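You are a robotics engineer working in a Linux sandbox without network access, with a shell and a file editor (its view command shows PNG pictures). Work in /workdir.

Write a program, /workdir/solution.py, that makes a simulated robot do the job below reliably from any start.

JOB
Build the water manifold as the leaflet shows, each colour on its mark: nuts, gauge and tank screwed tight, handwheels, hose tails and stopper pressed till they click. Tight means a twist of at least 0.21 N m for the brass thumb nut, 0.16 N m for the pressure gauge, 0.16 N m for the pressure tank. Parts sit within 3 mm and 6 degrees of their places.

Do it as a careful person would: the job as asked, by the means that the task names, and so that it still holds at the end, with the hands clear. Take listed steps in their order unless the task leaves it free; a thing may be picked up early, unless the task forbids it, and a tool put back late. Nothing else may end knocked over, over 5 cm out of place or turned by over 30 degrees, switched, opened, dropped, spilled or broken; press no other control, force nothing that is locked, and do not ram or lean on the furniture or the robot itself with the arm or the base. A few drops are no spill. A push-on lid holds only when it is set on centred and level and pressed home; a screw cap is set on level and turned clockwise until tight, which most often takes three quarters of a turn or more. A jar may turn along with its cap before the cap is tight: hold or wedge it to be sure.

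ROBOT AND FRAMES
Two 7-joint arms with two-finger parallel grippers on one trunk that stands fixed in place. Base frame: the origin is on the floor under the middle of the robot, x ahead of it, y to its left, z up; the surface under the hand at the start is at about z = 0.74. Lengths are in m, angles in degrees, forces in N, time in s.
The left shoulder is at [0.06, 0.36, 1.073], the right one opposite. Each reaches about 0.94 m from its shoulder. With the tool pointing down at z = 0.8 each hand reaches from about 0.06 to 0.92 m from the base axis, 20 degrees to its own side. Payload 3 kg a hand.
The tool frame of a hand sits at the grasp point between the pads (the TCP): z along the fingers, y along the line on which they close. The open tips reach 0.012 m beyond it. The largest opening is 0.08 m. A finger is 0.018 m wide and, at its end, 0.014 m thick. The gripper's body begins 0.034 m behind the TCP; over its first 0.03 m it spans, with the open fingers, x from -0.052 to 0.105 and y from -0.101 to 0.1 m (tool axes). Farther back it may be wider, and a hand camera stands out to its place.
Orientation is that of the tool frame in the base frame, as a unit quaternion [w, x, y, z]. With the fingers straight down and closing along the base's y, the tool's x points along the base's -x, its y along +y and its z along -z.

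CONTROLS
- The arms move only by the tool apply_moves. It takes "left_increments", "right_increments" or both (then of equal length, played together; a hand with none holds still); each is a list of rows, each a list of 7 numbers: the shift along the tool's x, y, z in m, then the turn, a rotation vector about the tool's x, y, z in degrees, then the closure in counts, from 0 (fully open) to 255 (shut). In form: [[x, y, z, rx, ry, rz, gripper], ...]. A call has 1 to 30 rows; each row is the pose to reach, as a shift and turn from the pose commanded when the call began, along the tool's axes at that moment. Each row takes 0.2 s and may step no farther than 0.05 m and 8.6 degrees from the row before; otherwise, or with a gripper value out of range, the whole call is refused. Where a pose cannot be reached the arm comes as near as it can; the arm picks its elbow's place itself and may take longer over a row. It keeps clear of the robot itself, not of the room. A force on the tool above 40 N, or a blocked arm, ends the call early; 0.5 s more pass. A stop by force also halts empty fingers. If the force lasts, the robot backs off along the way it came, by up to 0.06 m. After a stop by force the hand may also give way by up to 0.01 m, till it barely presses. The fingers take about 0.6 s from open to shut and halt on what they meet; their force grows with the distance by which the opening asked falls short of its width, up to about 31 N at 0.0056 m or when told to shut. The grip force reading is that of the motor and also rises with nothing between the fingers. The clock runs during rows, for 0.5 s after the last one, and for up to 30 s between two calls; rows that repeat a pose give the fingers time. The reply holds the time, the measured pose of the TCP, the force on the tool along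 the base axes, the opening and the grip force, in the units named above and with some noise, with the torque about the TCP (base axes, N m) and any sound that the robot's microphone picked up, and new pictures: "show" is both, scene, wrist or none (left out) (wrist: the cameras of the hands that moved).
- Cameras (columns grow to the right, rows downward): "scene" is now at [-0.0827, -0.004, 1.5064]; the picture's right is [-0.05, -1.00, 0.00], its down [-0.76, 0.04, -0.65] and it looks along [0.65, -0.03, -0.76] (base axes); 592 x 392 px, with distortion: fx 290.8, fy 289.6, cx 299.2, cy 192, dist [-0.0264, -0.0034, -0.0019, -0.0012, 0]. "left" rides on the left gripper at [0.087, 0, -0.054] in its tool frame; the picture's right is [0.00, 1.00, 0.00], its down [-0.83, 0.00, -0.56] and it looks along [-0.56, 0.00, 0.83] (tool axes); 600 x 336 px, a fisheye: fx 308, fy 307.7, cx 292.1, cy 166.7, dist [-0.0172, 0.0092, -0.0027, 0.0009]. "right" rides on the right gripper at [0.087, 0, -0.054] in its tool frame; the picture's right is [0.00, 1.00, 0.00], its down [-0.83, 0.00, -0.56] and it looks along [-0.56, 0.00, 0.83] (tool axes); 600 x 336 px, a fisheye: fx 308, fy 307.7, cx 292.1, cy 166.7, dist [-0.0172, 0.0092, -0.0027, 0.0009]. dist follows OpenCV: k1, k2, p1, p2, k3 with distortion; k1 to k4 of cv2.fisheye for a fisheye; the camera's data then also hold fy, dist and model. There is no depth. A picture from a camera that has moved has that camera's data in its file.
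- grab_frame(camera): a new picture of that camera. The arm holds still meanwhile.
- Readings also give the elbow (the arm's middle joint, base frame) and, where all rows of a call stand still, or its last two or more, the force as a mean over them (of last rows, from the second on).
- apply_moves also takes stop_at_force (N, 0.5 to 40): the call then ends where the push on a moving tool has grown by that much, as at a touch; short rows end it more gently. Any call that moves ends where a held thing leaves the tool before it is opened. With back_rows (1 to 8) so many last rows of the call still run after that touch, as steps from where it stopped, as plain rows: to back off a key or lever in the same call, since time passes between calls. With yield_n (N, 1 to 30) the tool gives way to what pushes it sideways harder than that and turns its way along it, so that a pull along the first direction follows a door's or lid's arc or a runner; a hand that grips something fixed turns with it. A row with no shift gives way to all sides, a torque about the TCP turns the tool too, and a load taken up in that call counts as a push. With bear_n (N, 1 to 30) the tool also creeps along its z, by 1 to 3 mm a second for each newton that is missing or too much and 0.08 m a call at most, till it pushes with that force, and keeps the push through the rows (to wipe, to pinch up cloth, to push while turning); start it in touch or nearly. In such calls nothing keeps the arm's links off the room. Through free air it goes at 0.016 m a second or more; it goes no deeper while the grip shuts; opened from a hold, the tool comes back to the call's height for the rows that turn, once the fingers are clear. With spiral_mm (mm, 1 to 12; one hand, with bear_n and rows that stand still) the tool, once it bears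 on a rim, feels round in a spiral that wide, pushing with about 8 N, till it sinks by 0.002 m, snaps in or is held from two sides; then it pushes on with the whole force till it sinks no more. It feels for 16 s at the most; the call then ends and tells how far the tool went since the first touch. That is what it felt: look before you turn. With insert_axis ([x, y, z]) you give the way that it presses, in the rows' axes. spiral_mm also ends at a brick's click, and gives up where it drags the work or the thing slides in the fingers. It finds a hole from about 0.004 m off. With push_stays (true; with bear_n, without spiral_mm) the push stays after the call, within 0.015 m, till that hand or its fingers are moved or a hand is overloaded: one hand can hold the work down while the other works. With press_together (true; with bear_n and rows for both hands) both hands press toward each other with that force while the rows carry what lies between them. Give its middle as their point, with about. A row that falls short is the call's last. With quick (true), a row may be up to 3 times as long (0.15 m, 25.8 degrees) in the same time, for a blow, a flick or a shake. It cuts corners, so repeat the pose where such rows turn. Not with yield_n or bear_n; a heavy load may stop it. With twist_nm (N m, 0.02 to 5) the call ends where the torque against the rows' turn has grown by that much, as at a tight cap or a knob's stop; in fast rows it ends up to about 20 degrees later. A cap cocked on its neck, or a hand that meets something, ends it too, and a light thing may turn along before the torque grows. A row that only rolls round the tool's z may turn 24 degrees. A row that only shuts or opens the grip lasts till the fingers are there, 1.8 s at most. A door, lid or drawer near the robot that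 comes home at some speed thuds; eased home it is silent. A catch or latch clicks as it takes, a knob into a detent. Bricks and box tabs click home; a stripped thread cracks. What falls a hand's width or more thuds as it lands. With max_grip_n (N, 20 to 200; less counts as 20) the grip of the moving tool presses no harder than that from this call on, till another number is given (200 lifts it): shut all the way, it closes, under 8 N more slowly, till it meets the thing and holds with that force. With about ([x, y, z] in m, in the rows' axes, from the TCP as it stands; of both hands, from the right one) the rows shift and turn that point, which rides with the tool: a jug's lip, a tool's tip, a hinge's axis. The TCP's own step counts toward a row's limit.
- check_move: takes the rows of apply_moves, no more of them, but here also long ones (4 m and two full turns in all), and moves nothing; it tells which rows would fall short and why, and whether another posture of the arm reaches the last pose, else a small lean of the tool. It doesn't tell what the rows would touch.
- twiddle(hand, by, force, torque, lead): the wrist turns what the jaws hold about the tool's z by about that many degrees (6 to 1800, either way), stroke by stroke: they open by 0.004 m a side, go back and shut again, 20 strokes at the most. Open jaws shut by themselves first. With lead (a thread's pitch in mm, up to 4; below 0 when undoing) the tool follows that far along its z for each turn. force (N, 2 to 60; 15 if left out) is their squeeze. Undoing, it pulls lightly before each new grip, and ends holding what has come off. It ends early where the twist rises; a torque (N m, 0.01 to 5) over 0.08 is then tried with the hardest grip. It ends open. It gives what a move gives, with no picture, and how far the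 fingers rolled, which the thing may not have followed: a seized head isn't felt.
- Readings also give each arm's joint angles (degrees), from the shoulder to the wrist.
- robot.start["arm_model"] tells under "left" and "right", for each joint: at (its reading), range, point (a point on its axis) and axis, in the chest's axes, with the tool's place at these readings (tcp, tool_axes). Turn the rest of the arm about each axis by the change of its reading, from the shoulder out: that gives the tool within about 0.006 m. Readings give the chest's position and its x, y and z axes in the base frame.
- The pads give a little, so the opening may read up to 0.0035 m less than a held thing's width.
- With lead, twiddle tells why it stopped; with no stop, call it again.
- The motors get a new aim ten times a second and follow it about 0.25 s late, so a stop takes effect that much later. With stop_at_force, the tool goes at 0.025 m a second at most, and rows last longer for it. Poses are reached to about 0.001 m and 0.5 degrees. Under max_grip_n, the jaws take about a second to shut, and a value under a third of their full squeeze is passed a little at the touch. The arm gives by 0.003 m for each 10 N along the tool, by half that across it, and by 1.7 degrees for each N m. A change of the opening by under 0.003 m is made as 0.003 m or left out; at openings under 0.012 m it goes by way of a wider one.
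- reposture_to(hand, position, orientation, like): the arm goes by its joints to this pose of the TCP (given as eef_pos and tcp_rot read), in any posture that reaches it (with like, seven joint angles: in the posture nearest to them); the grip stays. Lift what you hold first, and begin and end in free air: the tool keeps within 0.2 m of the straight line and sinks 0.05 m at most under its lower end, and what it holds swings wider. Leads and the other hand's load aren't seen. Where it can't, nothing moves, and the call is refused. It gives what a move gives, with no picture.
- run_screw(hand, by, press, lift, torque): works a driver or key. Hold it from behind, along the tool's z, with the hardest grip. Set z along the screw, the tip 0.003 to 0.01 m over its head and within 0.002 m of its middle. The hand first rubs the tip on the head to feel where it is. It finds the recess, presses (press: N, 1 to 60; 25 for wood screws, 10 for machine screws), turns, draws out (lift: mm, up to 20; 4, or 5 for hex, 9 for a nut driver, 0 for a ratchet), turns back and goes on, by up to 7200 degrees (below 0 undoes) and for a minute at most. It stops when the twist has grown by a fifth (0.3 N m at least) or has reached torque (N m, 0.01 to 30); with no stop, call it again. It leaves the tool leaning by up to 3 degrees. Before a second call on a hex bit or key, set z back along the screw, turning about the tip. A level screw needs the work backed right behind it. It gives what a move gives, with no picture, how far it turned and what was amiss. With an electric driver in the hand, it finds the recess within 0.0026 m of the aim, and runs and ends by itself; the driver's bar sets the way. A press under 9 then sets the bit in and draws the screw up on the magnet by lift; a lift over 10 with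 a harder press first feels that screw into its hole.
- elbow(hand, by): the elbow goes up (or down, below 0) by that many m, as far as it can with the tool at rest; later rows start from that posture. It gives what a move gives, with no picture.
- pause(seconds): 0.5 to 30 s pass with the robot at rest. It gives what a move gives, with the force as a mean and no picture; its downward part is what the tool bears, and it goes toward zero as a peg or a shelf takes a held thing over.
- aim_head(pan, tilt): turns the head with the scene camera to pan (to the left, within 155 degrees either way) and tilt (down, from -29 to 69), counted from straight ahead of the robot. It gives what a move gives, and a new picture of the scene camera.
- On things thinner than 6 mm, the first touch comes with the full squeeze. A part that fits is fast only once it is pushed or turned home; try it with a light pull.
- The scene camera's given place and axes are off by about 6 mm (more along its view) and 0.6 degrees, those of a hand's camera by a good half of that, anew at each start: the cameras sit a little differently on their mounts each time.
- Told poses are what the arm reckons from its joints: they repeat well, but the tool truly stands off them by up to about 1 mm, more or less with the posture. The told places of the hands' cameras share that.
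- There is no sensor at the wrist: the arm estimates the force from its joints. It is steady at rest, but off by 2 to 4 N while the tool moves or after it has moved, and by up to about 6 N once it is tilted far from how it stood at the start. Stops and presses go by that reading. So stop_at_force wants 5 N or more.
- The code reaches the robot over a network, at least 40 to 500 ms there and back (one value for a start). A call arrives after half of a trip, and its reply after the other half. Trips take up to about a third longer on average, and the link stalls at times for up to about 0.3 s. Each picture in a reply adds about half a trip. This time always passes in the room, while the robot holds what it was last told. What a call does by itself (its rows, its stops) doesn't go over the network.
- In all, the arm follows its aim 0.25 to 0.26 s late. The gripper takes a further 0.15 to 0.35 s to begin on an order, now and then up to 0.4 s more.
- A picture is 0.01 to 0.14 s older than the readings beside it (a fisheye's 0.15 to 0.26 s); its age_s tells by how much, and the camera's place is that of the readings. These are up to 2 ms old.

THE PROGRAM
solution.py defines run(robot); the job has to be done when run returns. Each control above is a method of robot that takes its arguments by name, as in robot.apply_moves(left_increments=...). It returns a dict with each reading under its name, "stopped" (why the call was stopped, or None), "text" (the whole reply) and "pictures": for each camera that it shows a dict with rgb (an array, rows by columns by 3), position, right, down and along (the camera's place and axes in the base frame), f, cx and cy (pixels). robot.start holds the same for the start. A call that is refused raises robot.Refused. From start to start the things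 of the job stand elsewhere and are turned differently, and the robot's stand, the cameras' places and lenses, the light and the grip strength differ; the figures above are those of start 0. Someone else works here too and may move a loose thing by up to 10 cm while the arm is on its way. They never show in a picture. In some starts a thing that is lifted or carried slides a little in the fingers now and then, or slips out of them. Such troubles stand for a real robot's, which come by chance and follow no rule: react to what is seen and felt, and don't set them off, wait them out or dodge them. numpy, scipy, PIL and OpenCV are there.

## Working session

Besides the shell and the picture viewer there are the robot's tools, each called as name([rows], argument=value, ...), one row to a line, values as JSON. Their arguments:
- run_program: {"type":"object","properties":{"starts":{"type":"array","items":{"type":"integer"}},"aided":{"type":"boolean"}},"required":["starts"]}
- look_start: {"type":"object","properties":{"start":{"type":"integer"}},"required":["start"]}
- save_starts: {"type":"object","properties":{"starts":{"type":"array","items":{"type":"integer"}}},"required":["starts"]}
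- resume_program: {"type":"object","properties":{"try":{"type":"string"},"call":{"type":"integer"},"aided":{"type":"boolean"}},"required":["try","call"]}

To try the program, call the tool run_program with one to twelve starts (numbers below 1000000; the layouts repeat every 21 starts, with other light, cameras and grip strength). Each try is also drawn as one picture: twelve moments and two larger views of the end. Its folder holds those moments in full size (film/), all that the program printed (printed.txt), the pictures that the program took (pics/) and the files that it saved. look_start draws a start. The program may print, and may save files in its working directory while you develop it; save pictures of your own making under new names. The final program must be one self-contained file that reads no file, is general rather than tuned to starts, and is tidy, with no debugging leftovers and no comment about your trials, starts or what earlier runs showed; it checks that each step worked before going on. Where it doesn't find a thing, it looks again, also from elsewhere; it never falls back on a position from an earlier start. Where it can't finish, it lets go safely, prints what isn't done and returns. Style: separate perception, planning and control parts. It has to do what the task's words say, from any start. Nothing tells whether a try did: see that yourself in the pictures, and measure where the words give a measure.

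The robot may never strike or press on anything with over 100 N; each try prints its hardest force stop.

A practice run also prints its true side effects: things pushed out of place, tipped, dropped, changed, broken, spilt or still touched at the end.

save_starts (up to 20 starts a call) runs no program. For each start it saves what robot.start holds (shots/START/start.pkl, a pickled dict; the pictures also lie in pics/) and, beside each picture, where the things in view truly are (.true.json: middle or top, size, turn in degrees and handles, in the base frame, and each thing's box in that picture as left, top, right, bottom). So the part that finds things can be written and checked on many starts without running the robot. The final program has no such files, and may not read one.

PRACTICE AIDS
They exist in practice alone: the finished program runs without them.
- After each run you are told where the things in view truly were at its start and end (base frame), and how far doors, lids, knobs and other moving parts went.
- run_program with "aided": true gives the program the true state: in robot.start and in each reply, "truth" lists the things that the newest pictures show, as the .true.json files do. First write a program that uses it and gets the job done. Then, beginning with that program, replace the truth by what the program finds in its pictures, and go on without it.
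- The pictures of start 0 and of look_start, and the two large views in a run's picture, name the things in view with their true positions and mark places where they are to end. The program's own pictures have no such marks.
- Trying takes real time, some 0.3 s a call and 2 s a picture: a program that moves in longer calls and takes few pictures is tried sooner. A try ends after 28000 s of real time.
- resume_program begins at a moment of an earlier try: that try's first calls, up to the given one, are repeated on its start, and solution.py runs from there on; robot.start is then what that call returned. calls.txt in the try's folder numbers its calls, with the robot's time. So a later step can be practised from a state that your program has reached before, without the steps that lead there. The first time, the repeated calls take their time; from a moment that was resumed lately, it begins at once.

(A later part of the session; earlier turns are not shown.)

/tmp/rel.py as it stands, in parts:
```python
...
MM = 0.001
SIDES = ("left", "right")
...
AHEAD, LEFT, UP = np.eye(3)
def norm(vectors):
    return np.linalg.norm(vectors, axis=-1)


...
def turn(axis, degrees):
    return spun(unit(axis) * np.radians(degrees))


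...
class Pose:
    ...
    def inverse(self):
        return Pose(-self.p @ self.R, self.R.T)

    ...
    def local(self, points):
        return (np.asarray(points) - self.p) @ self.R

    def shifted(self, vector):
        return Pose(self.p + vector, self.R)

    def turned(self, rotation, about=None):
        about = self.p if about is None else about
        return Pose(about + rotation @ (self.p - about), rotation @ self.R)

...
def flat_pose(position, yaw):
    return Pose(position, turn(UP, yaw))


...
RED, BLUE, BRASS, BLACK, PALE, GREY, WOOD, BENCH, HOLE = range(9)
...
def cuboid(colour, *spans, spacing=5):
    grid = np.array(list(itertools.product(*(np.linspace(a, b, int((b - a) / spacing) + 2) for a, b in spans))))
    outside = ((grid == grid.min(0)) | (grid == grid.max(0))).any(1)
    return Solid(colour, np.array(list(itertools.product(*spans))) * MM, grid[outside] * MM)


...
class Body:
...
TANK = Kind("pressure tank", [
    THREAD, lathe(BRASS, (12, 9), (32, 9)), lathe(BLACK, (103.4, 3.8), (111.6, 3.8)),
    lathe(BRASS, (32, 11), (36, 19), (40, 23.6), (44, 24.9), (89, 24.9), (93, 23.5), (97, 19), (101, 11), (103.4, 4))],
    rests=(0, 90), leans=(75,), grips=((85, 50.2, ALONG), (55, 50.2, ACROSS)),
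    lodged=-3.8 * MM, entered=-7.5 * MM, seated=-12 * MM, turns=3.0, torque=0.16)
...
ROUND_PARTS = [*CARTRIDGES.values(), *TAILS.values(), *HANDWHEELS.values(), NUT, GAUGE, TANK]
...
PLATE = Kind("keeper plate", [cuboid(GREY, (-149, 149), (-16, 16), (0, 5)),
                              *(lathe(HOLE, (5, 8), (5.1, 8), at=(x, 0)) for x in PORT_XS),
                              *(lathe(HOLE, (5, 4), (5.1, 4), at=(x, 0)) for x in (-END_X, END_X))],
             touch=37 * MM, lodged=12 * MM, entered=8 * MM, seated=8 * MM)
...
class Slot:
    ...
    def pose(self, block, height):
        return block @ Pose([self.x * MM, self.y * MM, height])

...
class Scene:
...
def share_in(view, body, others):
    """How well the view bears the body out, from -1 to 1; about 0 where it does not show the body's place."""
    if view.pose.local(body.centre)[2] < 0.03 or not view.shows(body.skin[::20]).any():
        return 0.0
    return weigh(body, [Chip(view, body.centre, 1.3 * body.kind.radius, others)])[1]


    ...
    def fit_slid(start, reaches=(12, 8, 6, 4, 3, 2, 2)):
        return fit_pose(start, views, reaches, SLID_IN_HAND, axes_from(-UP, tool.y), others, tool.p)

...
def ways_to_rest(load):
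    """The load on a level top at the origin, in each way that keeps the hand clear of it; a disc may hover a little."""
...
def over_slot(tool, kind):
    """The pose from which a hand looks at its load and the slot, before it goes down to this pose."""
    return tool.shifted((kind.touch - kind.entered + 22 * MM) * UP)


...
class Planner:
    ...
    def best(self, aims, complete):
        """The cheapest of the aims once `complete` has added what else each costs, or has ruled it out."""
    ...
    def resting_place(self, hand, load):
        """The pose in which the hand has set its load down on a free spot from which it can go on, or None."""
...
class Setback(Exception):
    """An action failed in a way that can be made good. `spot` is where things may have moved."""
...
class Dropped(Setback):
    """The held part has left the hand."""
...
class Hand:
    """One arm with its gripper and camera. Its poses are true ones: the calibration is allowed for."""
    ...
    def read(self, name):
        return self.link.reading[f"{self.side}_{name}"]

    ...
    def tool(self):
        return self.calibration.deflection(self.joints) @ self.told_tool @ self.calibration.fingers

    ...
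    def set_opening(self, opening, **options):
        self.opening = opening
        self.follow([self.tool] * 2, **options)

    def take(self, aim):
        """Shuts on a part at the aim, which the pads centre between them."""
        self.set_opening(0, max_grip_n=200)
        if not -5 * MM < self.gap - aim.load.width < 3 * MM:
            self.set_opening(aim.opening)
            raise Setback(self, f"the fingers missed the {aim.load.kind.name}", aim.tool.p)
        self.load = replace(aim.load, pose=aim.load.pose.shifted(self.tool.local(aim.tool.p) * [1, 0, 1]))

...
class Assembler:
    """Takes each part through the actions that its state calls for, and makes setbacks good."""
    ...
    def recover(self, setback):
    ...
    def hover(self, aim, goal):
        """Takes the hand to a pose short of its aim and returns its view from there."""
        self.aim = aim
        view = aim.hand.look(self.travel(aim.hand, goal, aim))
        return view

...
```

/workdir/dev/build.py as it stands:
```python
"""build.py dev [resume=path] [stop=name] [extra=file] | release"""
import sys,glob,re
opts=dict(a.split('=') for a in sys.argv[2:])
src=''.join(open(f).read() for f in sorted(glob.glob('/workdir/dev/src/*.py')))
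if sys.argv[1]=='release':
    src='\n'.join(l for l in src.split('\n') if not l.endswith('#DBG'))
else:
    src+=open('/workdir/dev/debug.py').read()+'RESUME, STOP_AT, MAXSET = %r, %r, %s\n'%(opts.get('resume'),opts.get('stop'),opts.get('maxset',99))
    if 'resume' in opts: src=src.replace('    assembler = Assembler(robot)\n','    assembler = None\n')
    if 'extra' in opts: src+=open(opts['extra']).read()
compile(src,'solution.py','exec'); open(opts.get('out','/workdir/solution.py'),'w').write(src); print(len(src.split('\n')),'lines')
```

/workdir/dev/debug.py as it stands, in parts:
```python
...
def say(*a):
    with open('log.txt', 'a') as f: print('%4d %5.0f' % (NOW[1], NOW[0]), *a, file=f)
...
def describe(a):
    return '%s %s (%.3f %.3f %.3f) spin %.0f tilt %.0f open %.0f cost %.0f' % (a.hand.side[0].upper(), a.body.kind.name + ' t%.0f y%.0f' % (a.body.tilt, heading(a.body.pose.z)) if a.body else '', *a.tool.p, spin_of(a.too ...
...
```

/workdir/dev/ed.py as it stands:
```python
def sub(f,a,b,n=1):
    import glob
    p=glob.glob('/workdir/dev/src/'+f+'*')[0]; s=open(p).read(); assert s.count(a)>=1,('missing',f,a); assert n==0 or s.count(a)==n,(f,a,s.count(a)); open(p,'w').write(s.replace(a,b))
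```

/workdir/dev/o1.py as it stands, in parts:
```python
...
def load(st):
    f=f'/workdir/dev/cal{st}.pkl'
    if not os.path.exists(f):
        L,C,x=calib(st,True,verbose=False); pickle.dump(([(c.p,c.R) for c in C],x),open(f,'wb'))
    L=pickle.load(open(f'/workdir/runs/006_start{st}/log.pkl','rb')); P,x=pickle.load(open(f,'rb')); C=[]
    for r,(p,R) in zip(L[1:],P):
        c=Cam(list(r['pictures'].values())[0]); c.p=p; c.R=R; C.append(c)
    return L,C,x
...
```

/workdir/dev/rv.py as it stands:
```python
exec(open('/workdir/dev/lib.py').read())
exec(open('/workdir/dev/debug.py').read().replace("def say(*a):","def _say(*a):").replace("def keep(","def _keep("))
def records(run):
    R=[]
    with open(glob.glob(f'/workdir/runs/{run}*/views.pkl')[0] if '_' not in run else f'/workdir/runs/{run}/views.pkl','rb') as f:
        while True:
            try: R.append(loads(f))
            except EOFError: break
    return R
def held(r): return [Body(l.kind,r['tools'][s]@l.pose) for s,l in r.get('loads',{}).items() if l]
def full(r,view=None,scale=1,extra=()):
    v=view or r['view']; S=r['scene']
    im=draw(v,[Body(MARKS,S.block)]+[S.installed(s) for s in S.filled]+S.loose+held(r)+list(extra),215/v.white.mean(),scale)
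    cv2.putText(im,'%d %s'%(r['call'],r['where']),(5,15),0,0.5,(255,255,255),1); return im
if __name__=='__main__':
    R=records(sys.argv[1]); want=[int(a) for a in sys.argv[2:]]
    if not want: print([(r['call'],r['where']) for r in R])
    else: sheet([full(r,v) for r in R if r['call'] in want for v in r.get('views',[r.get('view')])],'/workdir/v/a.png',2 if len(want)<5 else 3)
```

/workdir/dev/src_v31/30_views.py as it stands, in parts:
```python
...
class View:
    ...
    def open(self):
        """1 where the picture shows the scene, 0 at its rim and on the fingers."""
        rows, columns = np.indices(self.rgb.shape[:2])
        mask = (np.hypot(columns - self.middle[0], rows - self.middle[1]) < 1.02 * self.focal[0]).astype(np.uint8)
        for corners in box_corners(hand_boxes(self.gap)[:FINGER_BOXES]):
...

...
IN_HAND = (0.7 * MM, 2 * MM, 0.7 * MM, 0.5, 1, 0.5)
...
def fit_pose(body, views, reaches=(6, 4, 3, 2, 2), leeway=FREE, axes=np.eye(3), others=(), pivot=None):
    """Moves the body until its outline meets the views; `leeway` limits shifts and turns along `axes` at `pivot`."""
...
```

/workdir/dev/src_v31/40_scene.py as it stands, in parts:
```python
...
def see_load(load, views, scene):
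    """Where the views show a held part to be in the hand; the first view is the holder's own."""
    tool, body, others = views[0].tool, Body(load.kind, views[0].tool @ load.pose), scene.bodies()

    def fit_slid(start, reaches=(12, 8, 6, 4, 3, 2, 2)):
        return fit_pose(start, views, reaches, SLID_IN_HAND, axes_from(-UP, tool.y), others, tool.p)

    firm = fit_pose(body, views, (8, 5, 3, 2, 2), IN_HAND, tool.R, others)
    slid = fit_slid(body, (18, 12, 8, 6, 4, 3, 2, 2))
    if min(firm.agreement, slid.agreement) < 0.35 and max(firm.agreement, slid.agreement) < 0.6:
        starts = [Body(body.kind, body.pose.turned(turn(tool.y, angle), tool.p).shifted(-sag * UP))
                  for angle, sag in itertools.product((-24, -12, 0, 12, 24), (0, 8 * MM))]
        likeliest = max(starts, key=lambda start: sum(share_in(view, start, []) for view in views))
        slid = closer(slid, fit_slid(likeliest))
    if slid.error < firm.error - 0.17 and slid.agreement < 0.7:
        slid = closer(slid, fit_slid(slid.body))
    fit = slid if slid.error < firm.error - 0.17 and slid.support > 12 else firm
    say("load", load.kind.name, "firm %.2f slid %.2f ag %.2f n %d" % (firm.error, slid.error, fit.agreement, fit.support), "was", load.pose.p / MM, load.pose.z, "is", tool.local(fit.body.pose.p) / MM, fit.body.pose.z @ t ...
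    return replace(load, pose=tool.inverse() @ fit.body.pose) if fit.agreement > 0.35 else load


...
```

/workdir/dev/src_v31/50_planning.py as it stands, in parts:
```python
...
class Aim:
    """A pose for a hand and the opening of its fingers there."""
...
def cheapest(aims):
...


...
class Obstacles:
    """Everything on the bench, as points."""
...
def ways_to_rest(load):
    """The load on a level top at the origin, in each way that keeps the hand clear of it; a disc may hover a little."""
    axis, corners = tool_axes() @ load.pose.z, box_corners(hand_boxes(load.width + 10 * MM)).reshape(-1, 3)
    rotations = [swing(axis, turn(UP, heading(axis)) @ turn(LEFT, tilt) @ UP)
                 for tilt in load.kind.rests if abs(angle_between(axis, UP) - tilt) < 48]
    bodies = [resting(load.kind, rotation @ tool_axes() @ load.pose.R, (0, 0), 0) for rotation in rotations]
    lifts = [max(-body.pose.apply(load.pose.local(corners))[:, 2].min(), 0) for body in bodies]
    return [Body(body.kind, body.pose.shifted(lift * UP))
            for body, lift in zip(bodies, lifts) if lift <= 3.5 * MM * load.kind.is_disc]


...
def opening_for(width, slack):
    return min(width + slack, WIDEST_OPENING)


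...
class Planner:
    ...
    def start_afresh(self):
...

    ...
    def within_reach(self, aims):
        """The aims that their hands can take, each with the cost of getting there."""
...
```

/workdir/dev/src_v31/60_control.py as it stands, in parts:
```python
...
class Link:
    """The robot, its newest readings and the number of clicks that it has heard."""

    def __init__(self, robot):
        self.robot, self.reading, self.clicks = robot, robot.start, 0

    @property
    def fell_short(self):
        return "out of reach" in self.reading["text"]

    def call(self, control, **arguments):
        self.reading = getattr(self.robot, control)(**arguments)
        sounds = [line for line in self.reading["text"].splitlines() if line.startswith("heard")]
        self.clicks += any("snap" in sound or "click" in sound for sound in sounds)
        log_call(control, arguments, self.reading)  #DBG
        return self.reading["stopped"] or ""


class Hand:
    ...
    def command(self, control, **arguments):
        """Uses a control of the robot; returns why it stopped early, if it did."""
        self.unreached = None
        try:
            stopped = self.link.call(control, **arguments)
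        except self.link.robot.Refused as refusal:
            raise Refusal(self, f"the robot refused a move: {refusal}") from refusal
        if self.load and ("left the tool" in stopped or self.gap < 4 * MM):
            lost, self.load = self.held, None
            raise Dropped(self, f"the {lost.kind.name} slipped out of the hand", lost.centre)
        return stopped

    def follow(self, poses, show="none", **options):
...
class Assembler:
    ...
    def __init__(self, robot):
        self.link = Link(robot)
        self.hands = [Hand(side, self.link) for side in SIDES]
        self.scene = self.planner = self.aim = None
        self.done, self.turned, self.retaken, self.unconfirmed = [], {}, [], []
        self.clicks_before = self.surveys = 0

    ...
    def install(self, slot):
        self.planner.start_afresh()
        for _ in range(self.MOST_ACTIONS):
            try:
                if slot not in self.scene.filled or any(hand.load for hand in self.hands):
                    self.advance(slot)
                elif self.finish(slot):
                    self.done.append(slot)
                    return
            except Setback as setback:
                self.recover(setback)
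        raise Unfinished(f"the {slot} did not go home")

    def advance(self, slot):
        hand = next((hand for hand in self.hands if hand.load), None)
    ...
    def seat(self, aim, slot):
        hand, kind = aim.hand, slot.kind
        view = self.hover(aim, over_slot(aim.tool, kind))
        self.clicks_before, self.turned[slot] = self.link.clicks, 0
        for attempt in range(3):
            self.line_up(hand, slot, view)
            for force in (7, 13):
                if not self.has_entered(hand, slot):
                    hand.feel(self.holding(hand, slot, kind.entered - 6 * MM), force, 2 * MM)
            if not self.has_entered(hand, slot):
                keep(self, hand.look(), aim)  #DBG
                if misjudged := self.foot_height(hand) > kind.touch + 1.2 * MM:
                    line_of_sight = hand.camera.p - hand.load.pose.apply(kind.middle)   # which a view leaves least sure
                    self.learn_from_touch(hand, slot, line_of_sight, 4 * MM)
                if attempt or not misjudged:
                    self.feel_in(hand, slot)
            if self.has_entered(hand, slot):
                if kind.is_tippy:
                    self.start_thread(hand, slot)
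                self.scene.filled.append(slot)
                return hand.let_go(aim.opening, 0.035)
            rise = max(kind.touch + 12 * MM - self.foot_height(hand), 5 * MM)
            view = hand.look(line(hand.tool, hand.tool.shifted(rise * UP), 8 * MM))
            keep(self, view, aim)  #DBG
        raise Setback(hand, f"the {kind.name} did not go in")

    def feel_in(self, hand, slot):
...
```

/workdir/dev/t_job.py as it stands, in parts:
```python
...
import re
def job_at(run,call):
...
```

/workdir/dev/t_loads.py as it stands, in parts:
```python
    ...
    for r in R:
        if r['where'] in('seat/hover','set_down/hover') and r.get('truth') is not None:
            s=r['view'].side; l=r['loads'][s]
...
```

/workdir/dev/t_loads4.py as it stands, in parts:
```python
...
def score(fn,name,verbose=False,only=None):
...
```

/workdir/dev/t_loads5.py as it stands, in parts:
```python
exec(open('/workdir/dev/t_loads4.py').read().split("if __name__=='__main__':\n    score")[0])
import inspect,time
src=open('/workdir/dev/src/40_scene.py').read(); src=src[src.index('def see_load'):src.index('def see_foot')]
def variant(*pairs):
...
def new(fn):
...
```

```bash
cd /workdir; export OMP_NUM_THREADS=1; sed -n 255,292p dev/src/30_views.py; cat > /tmp/t.py <<'E'
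exec(open('/workdir/dev/t_loads5.py').read().split("if __name__=='__main__':\n  for name")[0])
body=src[src.index("    firm = fit_pose"):src.index("    say(\"load\"")]
def V(n,sags,xs=(0,)):
    return variant((body,'''    def best(*fits):
        return min(fits, key=lambda fit: (fit.support <= 12, fit.error))

    firm = fit_pose(body, views, (8, 5, 3, 2, 2), IN_HAND, tool.R, others)
    slid = fit_slid(body, (18, 12, 8, 6, 4, 3, 2, 2))
    agreements = firm.agreement, slid.agreement * (slid.support > 12)
    if min(agreements) < 0.35 and max(agreements) < 0.6:
        starts = [Body(body.kind, body.pose.turned(turn(tool.y, angle), tool.p).shifted(-sag * MM * UP + x * MM * tool.x))
                  for angle, sag, x in itertools.product((-24, -12, 0, 12, 24), %r, %r)]
        starts.sort(key=lambda start: -sum(share_in(view, start, []) for view in views))
        slid = best(slid, *map(fit_slid, starts[:%d]))
    if slid.error < firm.error - 0.17 and slid.agreement < 0.7:
        slid = best(slid, fit_slid(slid.body))
    fit = slid if slid.error < firm.error - 0.17 and slid.support > 12 else firm
'''%(sags,xs,n)))
for name,fn in (('D',V(1,(0,8))),('E',V(3,(0,8))),('F',V(3,(0,8),(-6,0,6)))):
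    t=time.time(); score(fn,name); new(fn); print(time.time()-t)
E
python3 /tmp/t.py
```

```text
def find_borders(view, body, reach, others=()):
    """Looks up to `reach` pixels to each side of the outline: by colour, and over a short reach by sharpness."""
    points, tangents, within, beyond = outline(body, view.pose.p, others)
    if not len(points):
        return Borders(np.zeros((0, 6)), np.zeros(0), np.zeros(0))
    scan = Scan(view, points, tangents, reach)
    shades, odds = sample(view.shades, scan.lines), sample(view.odds, scan.lines)
    ending, beginning = scan.fall(odds[scan.each, :, within]), -scan.fall(odds[scan.each, :, beyond])
    contrast = np.maximum(ending, beginning * (beyond[:, None] >= 0)) / 2
    darkening = scan.fall(np.log(shades.mean(2) + 20))
    if body.kind is PLATE:   # it may lie over things of its own grey
        contrast = np.maximum(contrast, np.minimum(2 * np.abs(darkening), 0.5))
    elif body.kind is STOPPER:   # from close by it takes the tint of what is round it
        contrast = np.maximum(contrast, np.minimum(-0.6 * darkening, 0.5))
    merit = contrast * (1 - 0.3 * (scan.steps / reach) ** 2) if reach > 2 else norm(scan.fall(shades, 2))
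    best, offsets, peaked = scan.peaks(merit)
    weights = np.clip(2.5 * contrast[scan.each, best] - 0.25, 0, 1) * peaked
    shown = sample(view.open, scan.lines[:, [scan.SPAN - 2, scan.lines.shape[1] // 2, 1 - scan.SPAN]]).min(1) > 0.9
    slopes = np.hstack([scan.slopes, np.cross(points - body.centre, scan.slopes)])
    return Borders(slopes[shown], offsets[shown], weights[shown])


@dataclass
class Fit:
    body: Body
    shown: int         # the number of outline points that the pictures could show
    support: int       # the number of them that lie on a border there
    error: float       # how far the outline lies off the borders, from 0 to 1

    @property
    def agreement(self):
        return self.support / max(self.shown, 1)


def closer(*fits):
    return min(fits, key=lambda fit: fit.error)

D n 114 horiz mean 1.51 >2: 25 >3: 11 vert mean 0.99 >2.5: 5 tilt mean 2.0 >5: 10
   032_start150 214 [-5.1 -4.6  5.4] tilt 0 5
   032_start150 239 [-11.   -5.8  -4.2] tilt 0 1
   030_start129 113 [-3.1  2.9  2.4] tilt 0 4
   030_start129 118 [-1.4  0.9 -6.9] tilt 8 3
32.09479475021362
E n 114 horiz mean 1.51 >2: 25 >3: 11 vert mean 0.99 >2.5: 5 tilt mean 2.0 >5: 10
   032_start150 214 [-5.1 -4.6  5.4] tilt 0 5
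   032_start150 239 [-11.   -5.8  -4.2] tilt 0 1
   030_start129 113 [-1.5 -0.2 -4.9] tilt 6 4
   030_start129 118 [-1.4  0.9 -6.9] tilt 8 3
22.625194549560547
F n 114 horiz mean 1.52 >2: 25 >3: 12 vert mean 0.96 >2.5: 5 tilt mean 2.0 >5: 10
   032_start150 214 [-5.1 -4.6  5.4] tilt 0 5
   032_start150 239 [-4.1 -1.3 -8.6] tilt 4 1
   030_start129 113 [-3.1  2.9  2.4] tilt 0 4
   030_start129 118 [-1.4  0.9 -6.9] tilt 8 3
23.56338143348694
```

```bash
cd /workdir; export OMP_NUM_THREADS=1; python3 - <<'E'
exec(open('/workdir/dev/ed.py').read())
sub('60', '''    """The robot, its newest readings and the number of clicks that it has heard."""

    def __init__(self, robot):
        self.robot, self.reading, self.clicks = robot, robot.start, 0
''', '''    """The robot, its hands, its newest readings and the number of clicks that it has heard."""

    def __init__(self, robot):
        self.robot, self.reading, self.clicks = robot, robot.start, 0
        self.hands = [Hand(side, self) for side in SIDES]
''')
sub('60', '''        self.hands = [Hand(side, self.link) for side in SIDES]
''', '''        self.hands = self.link.hands
''')
sub('60', '''        if self.load and ("left the tool" in stopped or self.gap < 4 * MM):
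            lost, self.load = self.held, None
            raise Dropped(self, f"the {lost.kind.name} slipped out of the hand", lost.centre)
        return stopped
''', '''        for hand in self.link.hands if self.opening else [self]:   # in shutting, it may take the other's load over
            if hand.load and (f"({hand.side} hand): the held thing left" in stopped or hand.gap < 4 * MM):
                lost, hand.load = hand.held, None
                raise Dropped(hand, f"the {lost.kind.name} slipped out of the hand", lost.centre)
        return stopped
''')
sub('60', '''        self.planner.start_afresh()
        for _ in range(self.MOST_ACTIONS):
''', '''        self.planner.start_afresh()
        self.clicks_before, self.surveys = self.link.clicks, 1
        for _ in range(self.MOST_ACTIONS):
''')
sub('60', '''            except Setback as setback:
                self.recover(setback)
        raise''', '''            except Setback as setback:
                if isinstance(setback, Dropped) and norm(slot.pose(self.scene.block, 0).local(setback.spot)[:2]) < 0.03:
                    self.turned.setdefault(slot, 0)   # it may have fallen into its slot
                self.recover(setback)
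        raise''')
sub('60', "self.retaken", "self.misses", 0)
sub('60', '''        raise Setback(hand, f"the {kind.name} did not go in")
''', '''        hand.load = replace(hand.load, doubtful=slot in self.misses)
        self.misses.append(slot)
        raise Setback(hand, f"the {kind.name} did not go in")
''')
E
sed -n 470,615p dev/src/50_planning.py
```

```text
            shifts = np.linspace(0, distance, 6)[:, None] * direction
            way = [pushed(body, point, shift) for shift in shifts]
            gaps = [cdist(step.skin[::4], standing).min(initial=1) for step in way]
            if min(gaps) < min(gaps[0] - MM, 5 * MM) or not self.scene.in_zone(way[-1].centre):
                continue

            def end_of(aim):
                return replace(aim, tool=aim.tool.shifted(shifts[-1] + 8 * MM * direction), body=way[-1])

            def complete(aim):
                clear = all(self.with_room(replace(aim, tool=aim.tool.shifted(shift)), others) for shift in shifts)
                return self.with_room(aim, everything) if clear and self.within_reach([end_of(aim)]) else None

            tools = fingertip_poses(body, point, direction)
            aim = self.best([Aim(hand, tool, 0, body=body) for tool in tools for hand in self.hands], complete)
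            if aim and (grip := self.grip(way[-1], [body], wanted=False)):
                choices.append((grip.cost + aim.cost / 2 + 100 * distance, aim, end_of(aim)))
        return min(choices, key=lambda choice: choice[0])[1:] if choices else None

    def onward_cost(self, hand, load):
        """What it takes to get a part from this grip into its slot."""
        key = (hand, load.kind, *np.round(np.r_[load.pose.p / (4 * MM), 8 * load.pose.z]).astype(int))
        if key not in self.onward_costs:
            if seating := self.seating(hand, load):
                self.onward_costs[key] = slant_of(seating.tool) / 3 + EDGE_ON_COST * load.is_edge_on
            elif meeting := self.hand_over(hand, load):
                self.onward_costs[key] = HAND_OVER_COST + meeting[1].cost
            else:
                self.onward_costs[key] = SET_DOWN_COST if ways_to_rest(load) else 3 * SET_DOWN_COST
        return self.onward_costs[key]

    def seating(self, hand, load):
        """The pose in which the hand has put its load into the slot, or None."""
        kind = load.kind
        if angle_between(load.pose.z, -UP) > (8 if kind.is_tippy else 32):
            return None
        slot, obstacles = self.slot_for(kind), Obstacles(self.scene)
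        seat = slot.pose(self.scene.block, kind.entered)
        aims = [Aim(hand, seat.turned(turn(UP, yaw)) @ load.pose.inverse(), opening_for(load.width, slack * MM), cost)
                for yaw in range(0, 360, 180 if kind is PLATE else 15) for slack, cost in ((14, 0), (7, 2))]

        def complete(aim):
            if kind.is_tippy:
                joints, solved = hand.chain.solve([aim.tool, aim.tool.shifted(1.5 * beside(slot, self.scene.block))])
                if not solved.all() or hand.chain.roll_range(joints[0])[1] < FIRST_STROKE:
                    return None
            sight = marks_in_sight(hand, over_slot(aim.tool, kind), self.scene.block)
            return self.with_room(aim.dearer(4 / 2 ** sight), obstacles, 2 * MM)

        return self.best(aims, complete)

    def taking_poses(self, load):
        """Poses in the holder's tool frame in which the other hand can take the load by its head, with their cost."""
        height, width, _ = load.kind.grips[0]
        axis = load.pose.z
        across = np.cross(axis, UP) if 20 < angle_between(axis, UP) < 160 else LEFT
        holder = np.vstack([hand_boxes(load.width)[:FINGER_BOXES], swept_hand(opening_for(load.width, 10 * MM))])
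        opening = opening_for(width * MM, 14 * MM)
        for azimuth in (0, 180, 90, 270):
            for back in np.arange(0, min(load.kind.length + 4 * MM - height * MM, 7 * MM), 3 * MM):
                tool = Pose(load.pose.p + (height * MM + back) * axis, axes_from(-axis, turn(axis, azimuth) @ across))
                room = box_distance(tool.apply(hand_skin(width * MM, opening)), holder)
                if room >= 1.5 * LEAST_ROOM:
                    taken = Load(load.kind, tool.inverse() @ load.pose, width * MM)
                    yield tool, opening, taken, (back + 2 * max(AMPLE_ROOM - room, 0)) / MM
                if room >= AMPLE_ROOM:
                    break

    def hand_over(self, giver, load):
        """The aims of both hands at which the other takes the load so that it can seat it, or None."""
        if load.kind is PLATE or angle_between(load.pose.z, -UP) < 60:
            return None
        taker, obstacles, pairs = self.other(giver), Obstacles(self.scene), []
        for relative, opening, taken, cost in self.taking_poses(load):
            if not self.seating(taker, taken):
                continue
            onward = UP - relative.z
            below = np.cross(onward, UP + relative.z if norm(UP + relative.z) > 0.3 else AHEAD)
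            for x, z, twist in itertools.product((0, 0.08), (0.95, 1.0, 1.05), (0, -30, 30, 90, -90, 180)):
                toward = -giver.outward * LEFT
                axes = axes_from(toward, turn(toward, twist) @ np.cross(toward, -UP)) @ axes_from(onward, below).T
                tool = Pose([np.clip(self.scene.board.p[0] - 0.07, 0.42, 0.5) + x, 0, z], axes)
                extra = cost + 40 * (x + z - 0.95) + abs(twist) / 15
                pairs.append((Aim(giver, tool, opening_for(load.width, 10 * MM), extra),
                              Aim(taker, tool @ relative, opening, extra, taken)))
        in_reach = {aim.tool for aim in self.within_reach([aim for pair in pairs for aim in pair])}
        for give, take in sorted(pairs, key=lambda pair: pair[0].cost):
            needs = ((give.tool, np.vstack([swept_hand(give.opening), load.box])),
                     (take.tool, swept_hand(take.opening)))
            if {give.tool, take.tool} <= in_reach and all(obstacles.room(*need) >= TRAVEL_ROOM for need in needs):
                return give, take
        return None

    def resting_place(self, hand, load):
        """The pose in which the hand has set its load down on a free spot from which it can go on, or None."""
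        scene, kind, obstacles = self.scene, load.kind, Obstacles(self.scene)
        others = np.array([body.centre for body in scene.loose] + [scene.block.p])
        grid = scene.board.apply([[x * MM, y * MM, 0] for x in range(-390, 391, 30) for y in range(-130, 131, 26)])
        ways = [flat_pose((0, 0, 0), spin) @ body.pose for body in ways_to_rest(load) for spin in range(0, 360, 45)]
        aims, grip, opening = [], load.pose.inverse(), opening_for(load.width, 10 * MM)
        for spot in grid[cdist(grid[:, :2], obstacles.standing[::5, :2]).min(1) > 0.03]:
            crowding = 60 * (np.maximum(0.13 - norm(others - spot), 0).sum() + max(abs(spot[1]) - 0.18, 0))
            for way in ways:
                body = Body(kind, way.shifted(spot))
                aims.append(Aim(hand, body.pose @ grip, opening, crowding + 30 * (body.tilt > 170), body=body))
        trials, box = itertools.count(), box_round(kind.skin)

        def complete(aim):
            around = box_distance(aim.body.pose.local(obstacles.points), box)
            if around < AMPLE_ROOM or not self.with_room(aim, obstacles, MM):
                return None
            aim = aim.dearer(max(TRAVEL_ROOM - around, 0) / MM)
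            return aim if next(trials) > 150 or self.leads_on(aim.body, obstacles) else aim.dearer(SET_DOWN_COST)

        return self.best(aims, complete)

    def leads_on(self, body, obstacles):
        """Whether a nearly upright hand can take the part in a grip that leads on to its slot."""
        aims = [Aim(hand, tool, opening_for(width, 16 * MM), load=Load(body.kind, tool.inverse() @ body.pose, width))
                for tool, width in grip_poses(body) if slant_of(tool) < 12 for hand in self.hands]
        return any(self.with_room(aim, obstacles, 8 * MM) and self.onward_cost(aim.hand, aim.load) < SET_DOWN_COST
                   for aim in self.within_reach(aims))

    def over(self, slot, height, opening):
        """An upright hand over the slot, with its TCP at this height over the block, or None."""
        spot, obstacles = slot.pose(self.scene.block, height).p, Obstacles(self.scene, slot)
        aims = [Aim(hand, Pose(spot, tool_axes(spin)), opening, 20 * norm(hand.tool.p - spot))
                for hand in self.hands for spin in range(0, 360, 10)]
        return self.best(aims, lambda aim: self.with_room(aim, obstacles))

    def lookouts(self, spot):
        """Aims of an empty hand that show a spot from its left and from its right."""
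        obstacles, aims, spot = Obstacles(self.scene), [], np.r_[spot[:2], BOARD_TOP]

        def if_clear(aim):
            return aim if obstacles.room(aim.tool, hand_boxes(aim.opening)) >= TRAVEL_ROOM else None

        for target in (spot + 0.07 * LEFT, spot - 0.07 * LEFT):
            choices = [Aim(hand, viewpoint(hand, target, spin, distance, lean), hand.gap, abs(spin) / 20 - lean / 2)
                       for hand in self.hands if not hand.load and (not aims or hand is aims[0].hand)
                       for spin, distance, lean in itertools.product((0, -45, 45), (0.24, 0.29), (20, 10, 0))]
            if aim := self.best(choices, if_clear):
                aims.append(aim)
        return aims
```

```bash
cd /workdir; export OMP_NUM_THREADS=1; python3 - <<'E'
exec(open('/workdir/dev/ed.py').read())
sub('60', "doubtful=slot in self.misses)", "doubtful=slot in self.misses and bool(ways_to_rest(hand.load)))")
E
cat > /tmp/t.py <<'E'
exec(open('/workdir/dev/t_job.py').read().split("if __name__=='__main__':\n  for run")[0])
for k in ROUND_PARTS+[PLATE]: print(k.name,k.rests,k.leans,k.grips)
R=records('031_start137'); seen=set()
import glob
ck=sorted(int(f.split('_')[-1][:-4]) for f in glob.glob('/workdir/runs/031_start137/ckpt_*'))
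for r in R:
    if r['where']=='seat/hover':
        side,l=next((s,l) for s,l in r['loads'].items() if l)
        if l.kind.name.split()[-1] in seen: continue
        seen.add(l.kind.name.split()[-1])
        job=job_at('031_start137',max(c for c in ck if c<=r['call'])); h=job.hands[SIDES.index(side)]
        job.scene.loose=r['scene'].loose
        t=time.time(); a=job.planner.resting_place(h,l); print(l.kind.name,len(ways_to_rest(l)),a and describe(a),'%.1fs'%(time.time()-t))
E
python3 /tmp/t.py
```

```text
red cartridge (0, 81) (60, 100) ((45, 11.4, (0, 25, 45)), (12, 22.6, (90, 70, 110, 130)))
blue cartridge (0, 81) (60, 100) ((45, 11.4, (0, 25, 45)), (12, 22.6, (90, 70, 110, 130)))
red hose tail (0, 90, 180) (70, 110) ((55, 11.5, (0, 25, 45)), (12, 11.6, (90, 70, 110, 130, 180, 155)), (24, 20.4, (90, 70, 110, 130)), (29, 20.4, (90, 70, 110, 130)), (34, 20.4, (90, 70, 110, 130)))
blue hose tail (0, 90, 180) (70, 110) ((55, 11.5, (0, 25, 45)), (12, 11.6, (90, 70, 110, 130, 180, 155)), (24, 20.4, (90, 70, 110, 130)), (29, 20.4, (90, 70, 110, 130)), (34, 20.4, (90, 70, 110, 130)))
blanking stopper (0, 79, 180) (100,) ((38, 20.6, (0, 25, 45)), (11, 11.6, (90, 70, 110, 130, 180, 155)), (31, 20.6, (90, 70, 110, 130)))
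red handwheel (0, 180) (35, 90, 145) ((13, 33.4, (0, 25, 45)), (7, 33.4, (135,)), (1.5, 33.4, (180, 155)))
blue handwheel (0, 180) (35, 90, 145) ((13, 33.4, (0, 25, 45)), (7, 33.4, (135,)), (1.5, 33.4, (180, 155)))
thumb nut (0, 180) (35, 90, 145) ((15, 28.6, (0, 25, 45)), (9, 28.6, (135,)), (2, 28.6, (180, 155)))
pressure gauge (0, 65, 90, 180) () ((47, 41.2, (0, 25, 45)), (19, 16.8, (90, 70, 110, 130)), (15, 16.8, (90, 70, 110, 130, 180, 155)))
pressure tank (0, 90) (75,) ((85, 50.2, (0, 25, 45)), (55, 50.2, (90, 70, 110, 130)))
keeper plate (0,) () ()
blue cartridge 1 R blue cartridge t0 y135 (0.620 -0.048 0.794) spin 45 tilt 0 open 21 cost 4 0.2s
keeper plate 0 None 0.0s
thumb nut 1 R thumb nut t0 y-135 (0.360 -0.050 0.768) spin 135 tilt 0 open 39 cost 1 1.2s
blue hose tail 1 L blue hose tail t0 y-135 (0.360 0.040 0.804) spin 135 tilt 0 open 22 cost 1 0.2s
blanking stopper 1 R blanking stopper t0 y-135 (0.360 -0.169 0.790) spin 135 tilt 0 open 31 cost 1 0.5s
blue handwheel 1 R blue handwheel t0 y90 (0.386 -0.140 0.764) spin -0 tilt 0 open 43 cost 1 0.4s
pressure gauge 1 L pressure gauge t0 y90 (0.593 0.101 0.796) spin 0 tilt 0 open 51 cost 1 0.4s
pressure tank 1 L pressure tank t0 y45 (0.386 0.070 0.834) spin -45 tilt 0 open 60 cost 1 0.5s
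```

```bash
cd /workdir; export OMP_NUM_THREADS=1; grep -n "is_disc" -A2 dev/src/20_shapes.py | head -8; python3 - <<'E'
exec(open('/workdir/dev/ed.py').read())
sub('50', '''    """The load on a level top at the origin, in each way that keeps the hand clear of it; a disc may hover a little."""
''', '''    """The load on a level top at the origin, in each way that keeps the hand clear; a flat one may hover a little."""
''')
sub('50', '''    return [Body(body.kind, body.pose.shifted(lift * UP))
            for body, lift in zip(bodies, lifts) if lift <= 3.5 * MM * load.kind.is_disc]
''', '''    most = 3.5 * MM if load.kind.is_disc or load.kind is PLATE else 0
    return [Body(body.kind, body.pose.shifted(lift * UP)) for body, lift in zip(bodies, lifts) if lift <= most]
''')
sub('60', "doubtful=slot in self.misses and bool(ways_to_rest(hand.load)))", "doubtful=slot in self.misses and kind is not PLATE)")
E
python3 /tmp/t.py | tail -7
```

```text
81:    def is_disc(self):
82-        return self.radius < 0.02
83-
keeper plate 0 None 0.0s
thumb nut 1 R thumb nut t0 y-135 (0.360 -0.050 0.768) spin 135 tilt 0 open 39 cost 1 1.1s
blue hose tail 1 L blue hose tail t0 y-135 (0.360 0.040 0.804) spin 135 tilt 0 open 22 cost 1 0.3s
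blanking stopper 1 R blanking stopper t0 y-135 (0.360 -0.169 0.790) spin 135 tilt 0 open 31 cost 1 0.4s
blue handwheel 1 R blue handwheel t0 y90 (0.386 -0.140 0.764) spin -0 tilt 0 open 43 cost 1 0.4s
pressure gauge 1 L pressure gauge t0 y90 (0.593 0.101 0.796) spin 0 tilt 0 open 51 cost 1 0.4s
pressure tank 1 L pressure tank t0 y45 (0.386 0.070 0.834) spin -45 tilt 0 open 60 cost 1 0.5s
```

```bash
cd /workdir; export OMP_NUM_THREADS=1; python3 - <<'E'
exec(open('/workdir/dev/ed.py').read())
sub('50', "most = 3.5 * MM if load.kind.is_disc or load.kind is PLATE else 0", "most = 8 * MM if load.kind is PLATE else 3.5 * MM * load.kind.is_disc")
E
python3 /tmp/t.py | tail -7 | head -1; sed -i 's/031_start137/031_start139/g' /tmp/t.py; python3 /tmp/t.py | tail -7 | head -1;  sed -i 's/031_start139/031_start140/g' /tmp/t.py; python3 /tmp/t.py | tail -7 | head -1
```

```text
keeper plate 1 None 0.6s
keeper plate 1 R keeper plate t0 y180 (0.487 0.051 0.761) spin 90 tilt 0 open 42 cost 8 0.5s
keeper plate 1 None 0.5s
```

```bash
cd /workdir; grep -n "HOLDERS" -B6 -A8 dev/src/20_shapes.py | sed -n 1,60p; grep -n "^PLATE" -A4 dev/src/20_shapes.py
```

```text
196-BLOCK_HEIGHT, BOARD_HEIGHT, BENCH_HEIGHT = 50 * MM, 9 * MM, 0.74
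197-
198-# The board's origin lies amid its top; it carries ring holders and two cradles for the plate.
199-BOARD = Kind("board", [cuboid(WOOD, (-420, 420), (-165, 165), (-0.1, 0), spacing=1000)])
200-BOARD_RIM = Kind("rim", [*(cuboid(WOOD, (-420, 420), (y, y), (-9, 0)) for y in (-165, 165)),
201-                         *(cuboid(WOOD, (x, x), (-165, 165), (-9, 0)) for x in (-420, 420))])
202:HOLDERS = Kind("holders", [
203-    *(lathe(WOOD, (0, radius), (height, radius), at=(side * x, y)) for side in (-1, 1) for x, y, radius, height in (
204-        (250, -125, 12, 12), (325, -125, 12, 12), (250, 20, 17.5, 8), (325, 20, 17.5, 8), (270, 115, 18, 12))),
205-    *(cuboid(WOOD, (x - 5, x + 5), (-137, -93), (0, 10)) for x in (-104, 104))])
206-
207-# The leaflet's origin lies amid its lower edge, with y up the sheet.
208-LEAFLET = Kind("leaflet", [cuboid(GREY, (-210, 210), (0, 300), (-1, 0))])
209-LEAFLET_SLOPE = 62
210-
177:PLATE = Kind("keeper plate", [cuboid(GREY, (-149, 149), (-16, 16), (0, 5)),
178-                              *(lathe(HOLE, (5, 8), (5.1, 8), at=(x, 0)) for x in PORT_XS),
179-                              *(lathe(HOLE, (5, 4), (5.1, 4), at=(x, 0)) for x in (-END_X, END_X))],
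180-             touch=37 * MM, lodged=12 * MM, entered=8 * MM, seated=8 * MM)
181-
```

```bash
cd /workdir; export OMP_NUM_THREADS=1; python3 - <<'E'
exec(open('/workdir/dev/ed.py').read())
sub('50', '''in each way that keeps the hand clear; a flat one may hover a little."""
''', '''in each way that keeps the hand clear of it; a disc may hover a little."""
''')
sub('50', '''    most = 8 * MM if load.kind is PLATE else 3.5 * MM * load.kind.is_disc
    return [Body(body.kind, body.pose.shifted(lift * UP)) for body, lift in zip(bodies, lifts) if lift <= most]
''', '''    return [Body(body.kind, body.pose.shifted(lift * UP))
            for body, lift in zip(bodies, lifts) if lift <= 3.5 * MM * load.kind.is_disc]
''')
sub('20', '''    *(cuboid(WOOD, (x - 5, x + 5), (-137, -93), (0, 10)) for x in (-104, 104))])
''', '''    *(cuboid(WOOD, (x - 5, x + 5), (-137, -93), (0, 10)) for x in (-104, 104))])
IN_CRADLES = np.array([0, -115, 7.5]) * MM
''')
sub('50', '''        scene, kind, obstacles = self.scene, load.kind, Obstacles(self.scene)
        others = np.array([body.centre for body in scene.loose] + [scene.block.p])
''', '''        scene, kind, obstacles = self.scene, load.kind, Obstacles(self.scene)
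        grip, opening = load.pose.inverse(), opening_for(load.width, 10 * MM)
        if kind is PLATE:
            cradled = [Body(kind, scene.board @ flat_pose(IN_CRADLES, yaw)) for yaw in (0, 180)]
            return cheapest(self.within_reach([Aim(hand, body.pose @ grip, opening, body=body) for body in cradled]))
        others = np.array([body.centre for body in scene.loose] + [scene.block.p])
''')
sub('50', '''        aims, grip, opening = [], load.pose.inverse(), opening_for(load.width, 10 * MM)
        for spot''', '''        aims = []
        for spot''')
E
python3 /tmp/t.py | tail -7 | head -1; grep -m2 "pick . keeper" runs/031_start140/log.txt; sed -i 's/031_start140/031_start139/g' /tmp/t.py; python3 /tmp/t.py | tail -7 | head -1;  grep -m2 "pick . keeper" runs/031_start139/log.txt; diff dev/src_v31/50_planning.py dev/src/50_planning.py
```

```text
keeper plate 0 R keeper plate t0 y-92 (0.325 -0.010 0.766) spin 90 tilt 7 open 42 cost 3 0.0s
 129   236 pick R keeper plate t0 y50 (0.325 -0.010 0.767) spin 90 tilt 7 open 48 cost 10
keeper plate 0 R keeper plate t0 y-90 (0.425 -0.159 0.765) spin 90 tilt 0 open 42 cost 2 0.0s
 114   200 pick R keeper plate t0 y-89 (0.424 -0.160 0.765) spin 90 tilt 0 open 48 cost 3
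565a566,569
>         grip, opening = load.pose.inverse(), opening_for(load.width, 10 * MM)
>         if kind is PLATE:
>             cradled = [Body(kind, scene.board @ flat_pose(IN_CRADLES, yaw)) for yaw in (0, 180)]
>             return cheapest(self.within_reach([Aim(hand, body.pose @ grip, opening, body=body) for body in cradled]))
569c573
<         aims, grip, opening = [], load.pose.inverse(), opening_for(load.width, 10 * MM)
---
>         aims = []
```

```bash
cd /workdir; cat > dev/x5.py <<'E'

# ---- development only: exercises the rarer ways of recovery
_seat, _hand_over = Assembler.seat, Assembler.hand_over
_T = {}
def _rng(self):
    return _T.setdefault('rng', np.random.default_rng(int(abs(self.scene.block.p[0]) * 1e6) + 1))
def _test_seat(self, aim, slot):
    hand, rng = aim.hand, _rng(self)
    if slot not in _T:
        _T[slot] = True
        if rng.random() < (0.5 if slot.kind is PLATE or slot.kind.is_tippy else 0.12):
            self.hover(aim, over_slot(aim.tool, slot.kind))
            say('TEST DOUBT', slot)
            hand.load = replace(hand.load, doubtful=True)
            raise Setback(hand, 'doubt (test)')
        if slot.kind is not PLATE and not slot.kind.is_tippy and rng.random() < 0.14:
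            self.hover(aim, over_slot(aim.tool, slot.kind))
            lost, hand.load = hand.held, None
            hand.set_opening(hand.gap + 10 * MM)
            say('TEST FALL IN', slot)
            raise Dropped(hand, 'let fall over the slot (test)', lost.centre)
    return _seat(self, aim, slot)
def _test_hand_over(self, give, take):
    _hand_over(self, give, take)
    taker = take.hand
    if 'other' not in _T and taker.load.kind is not TANK and _rng(self).random() < 0.4:
        _T['other'] = True
        load, taker.load = taker.load, None
        taker.set_opening(taker.gap + 10 * MM); taker.set_opening(0)
        taker.load = load
        say('TEST OTHER', load.kind.name)
Assembler.seat, Assembler.hand_over = _test_seat, _test_hand_over
E
cp -r dev/src dev/src_v33; python3 dev/build.py dev maxset=30 extra=dev/x5.py
```

```text
2643 lines
```

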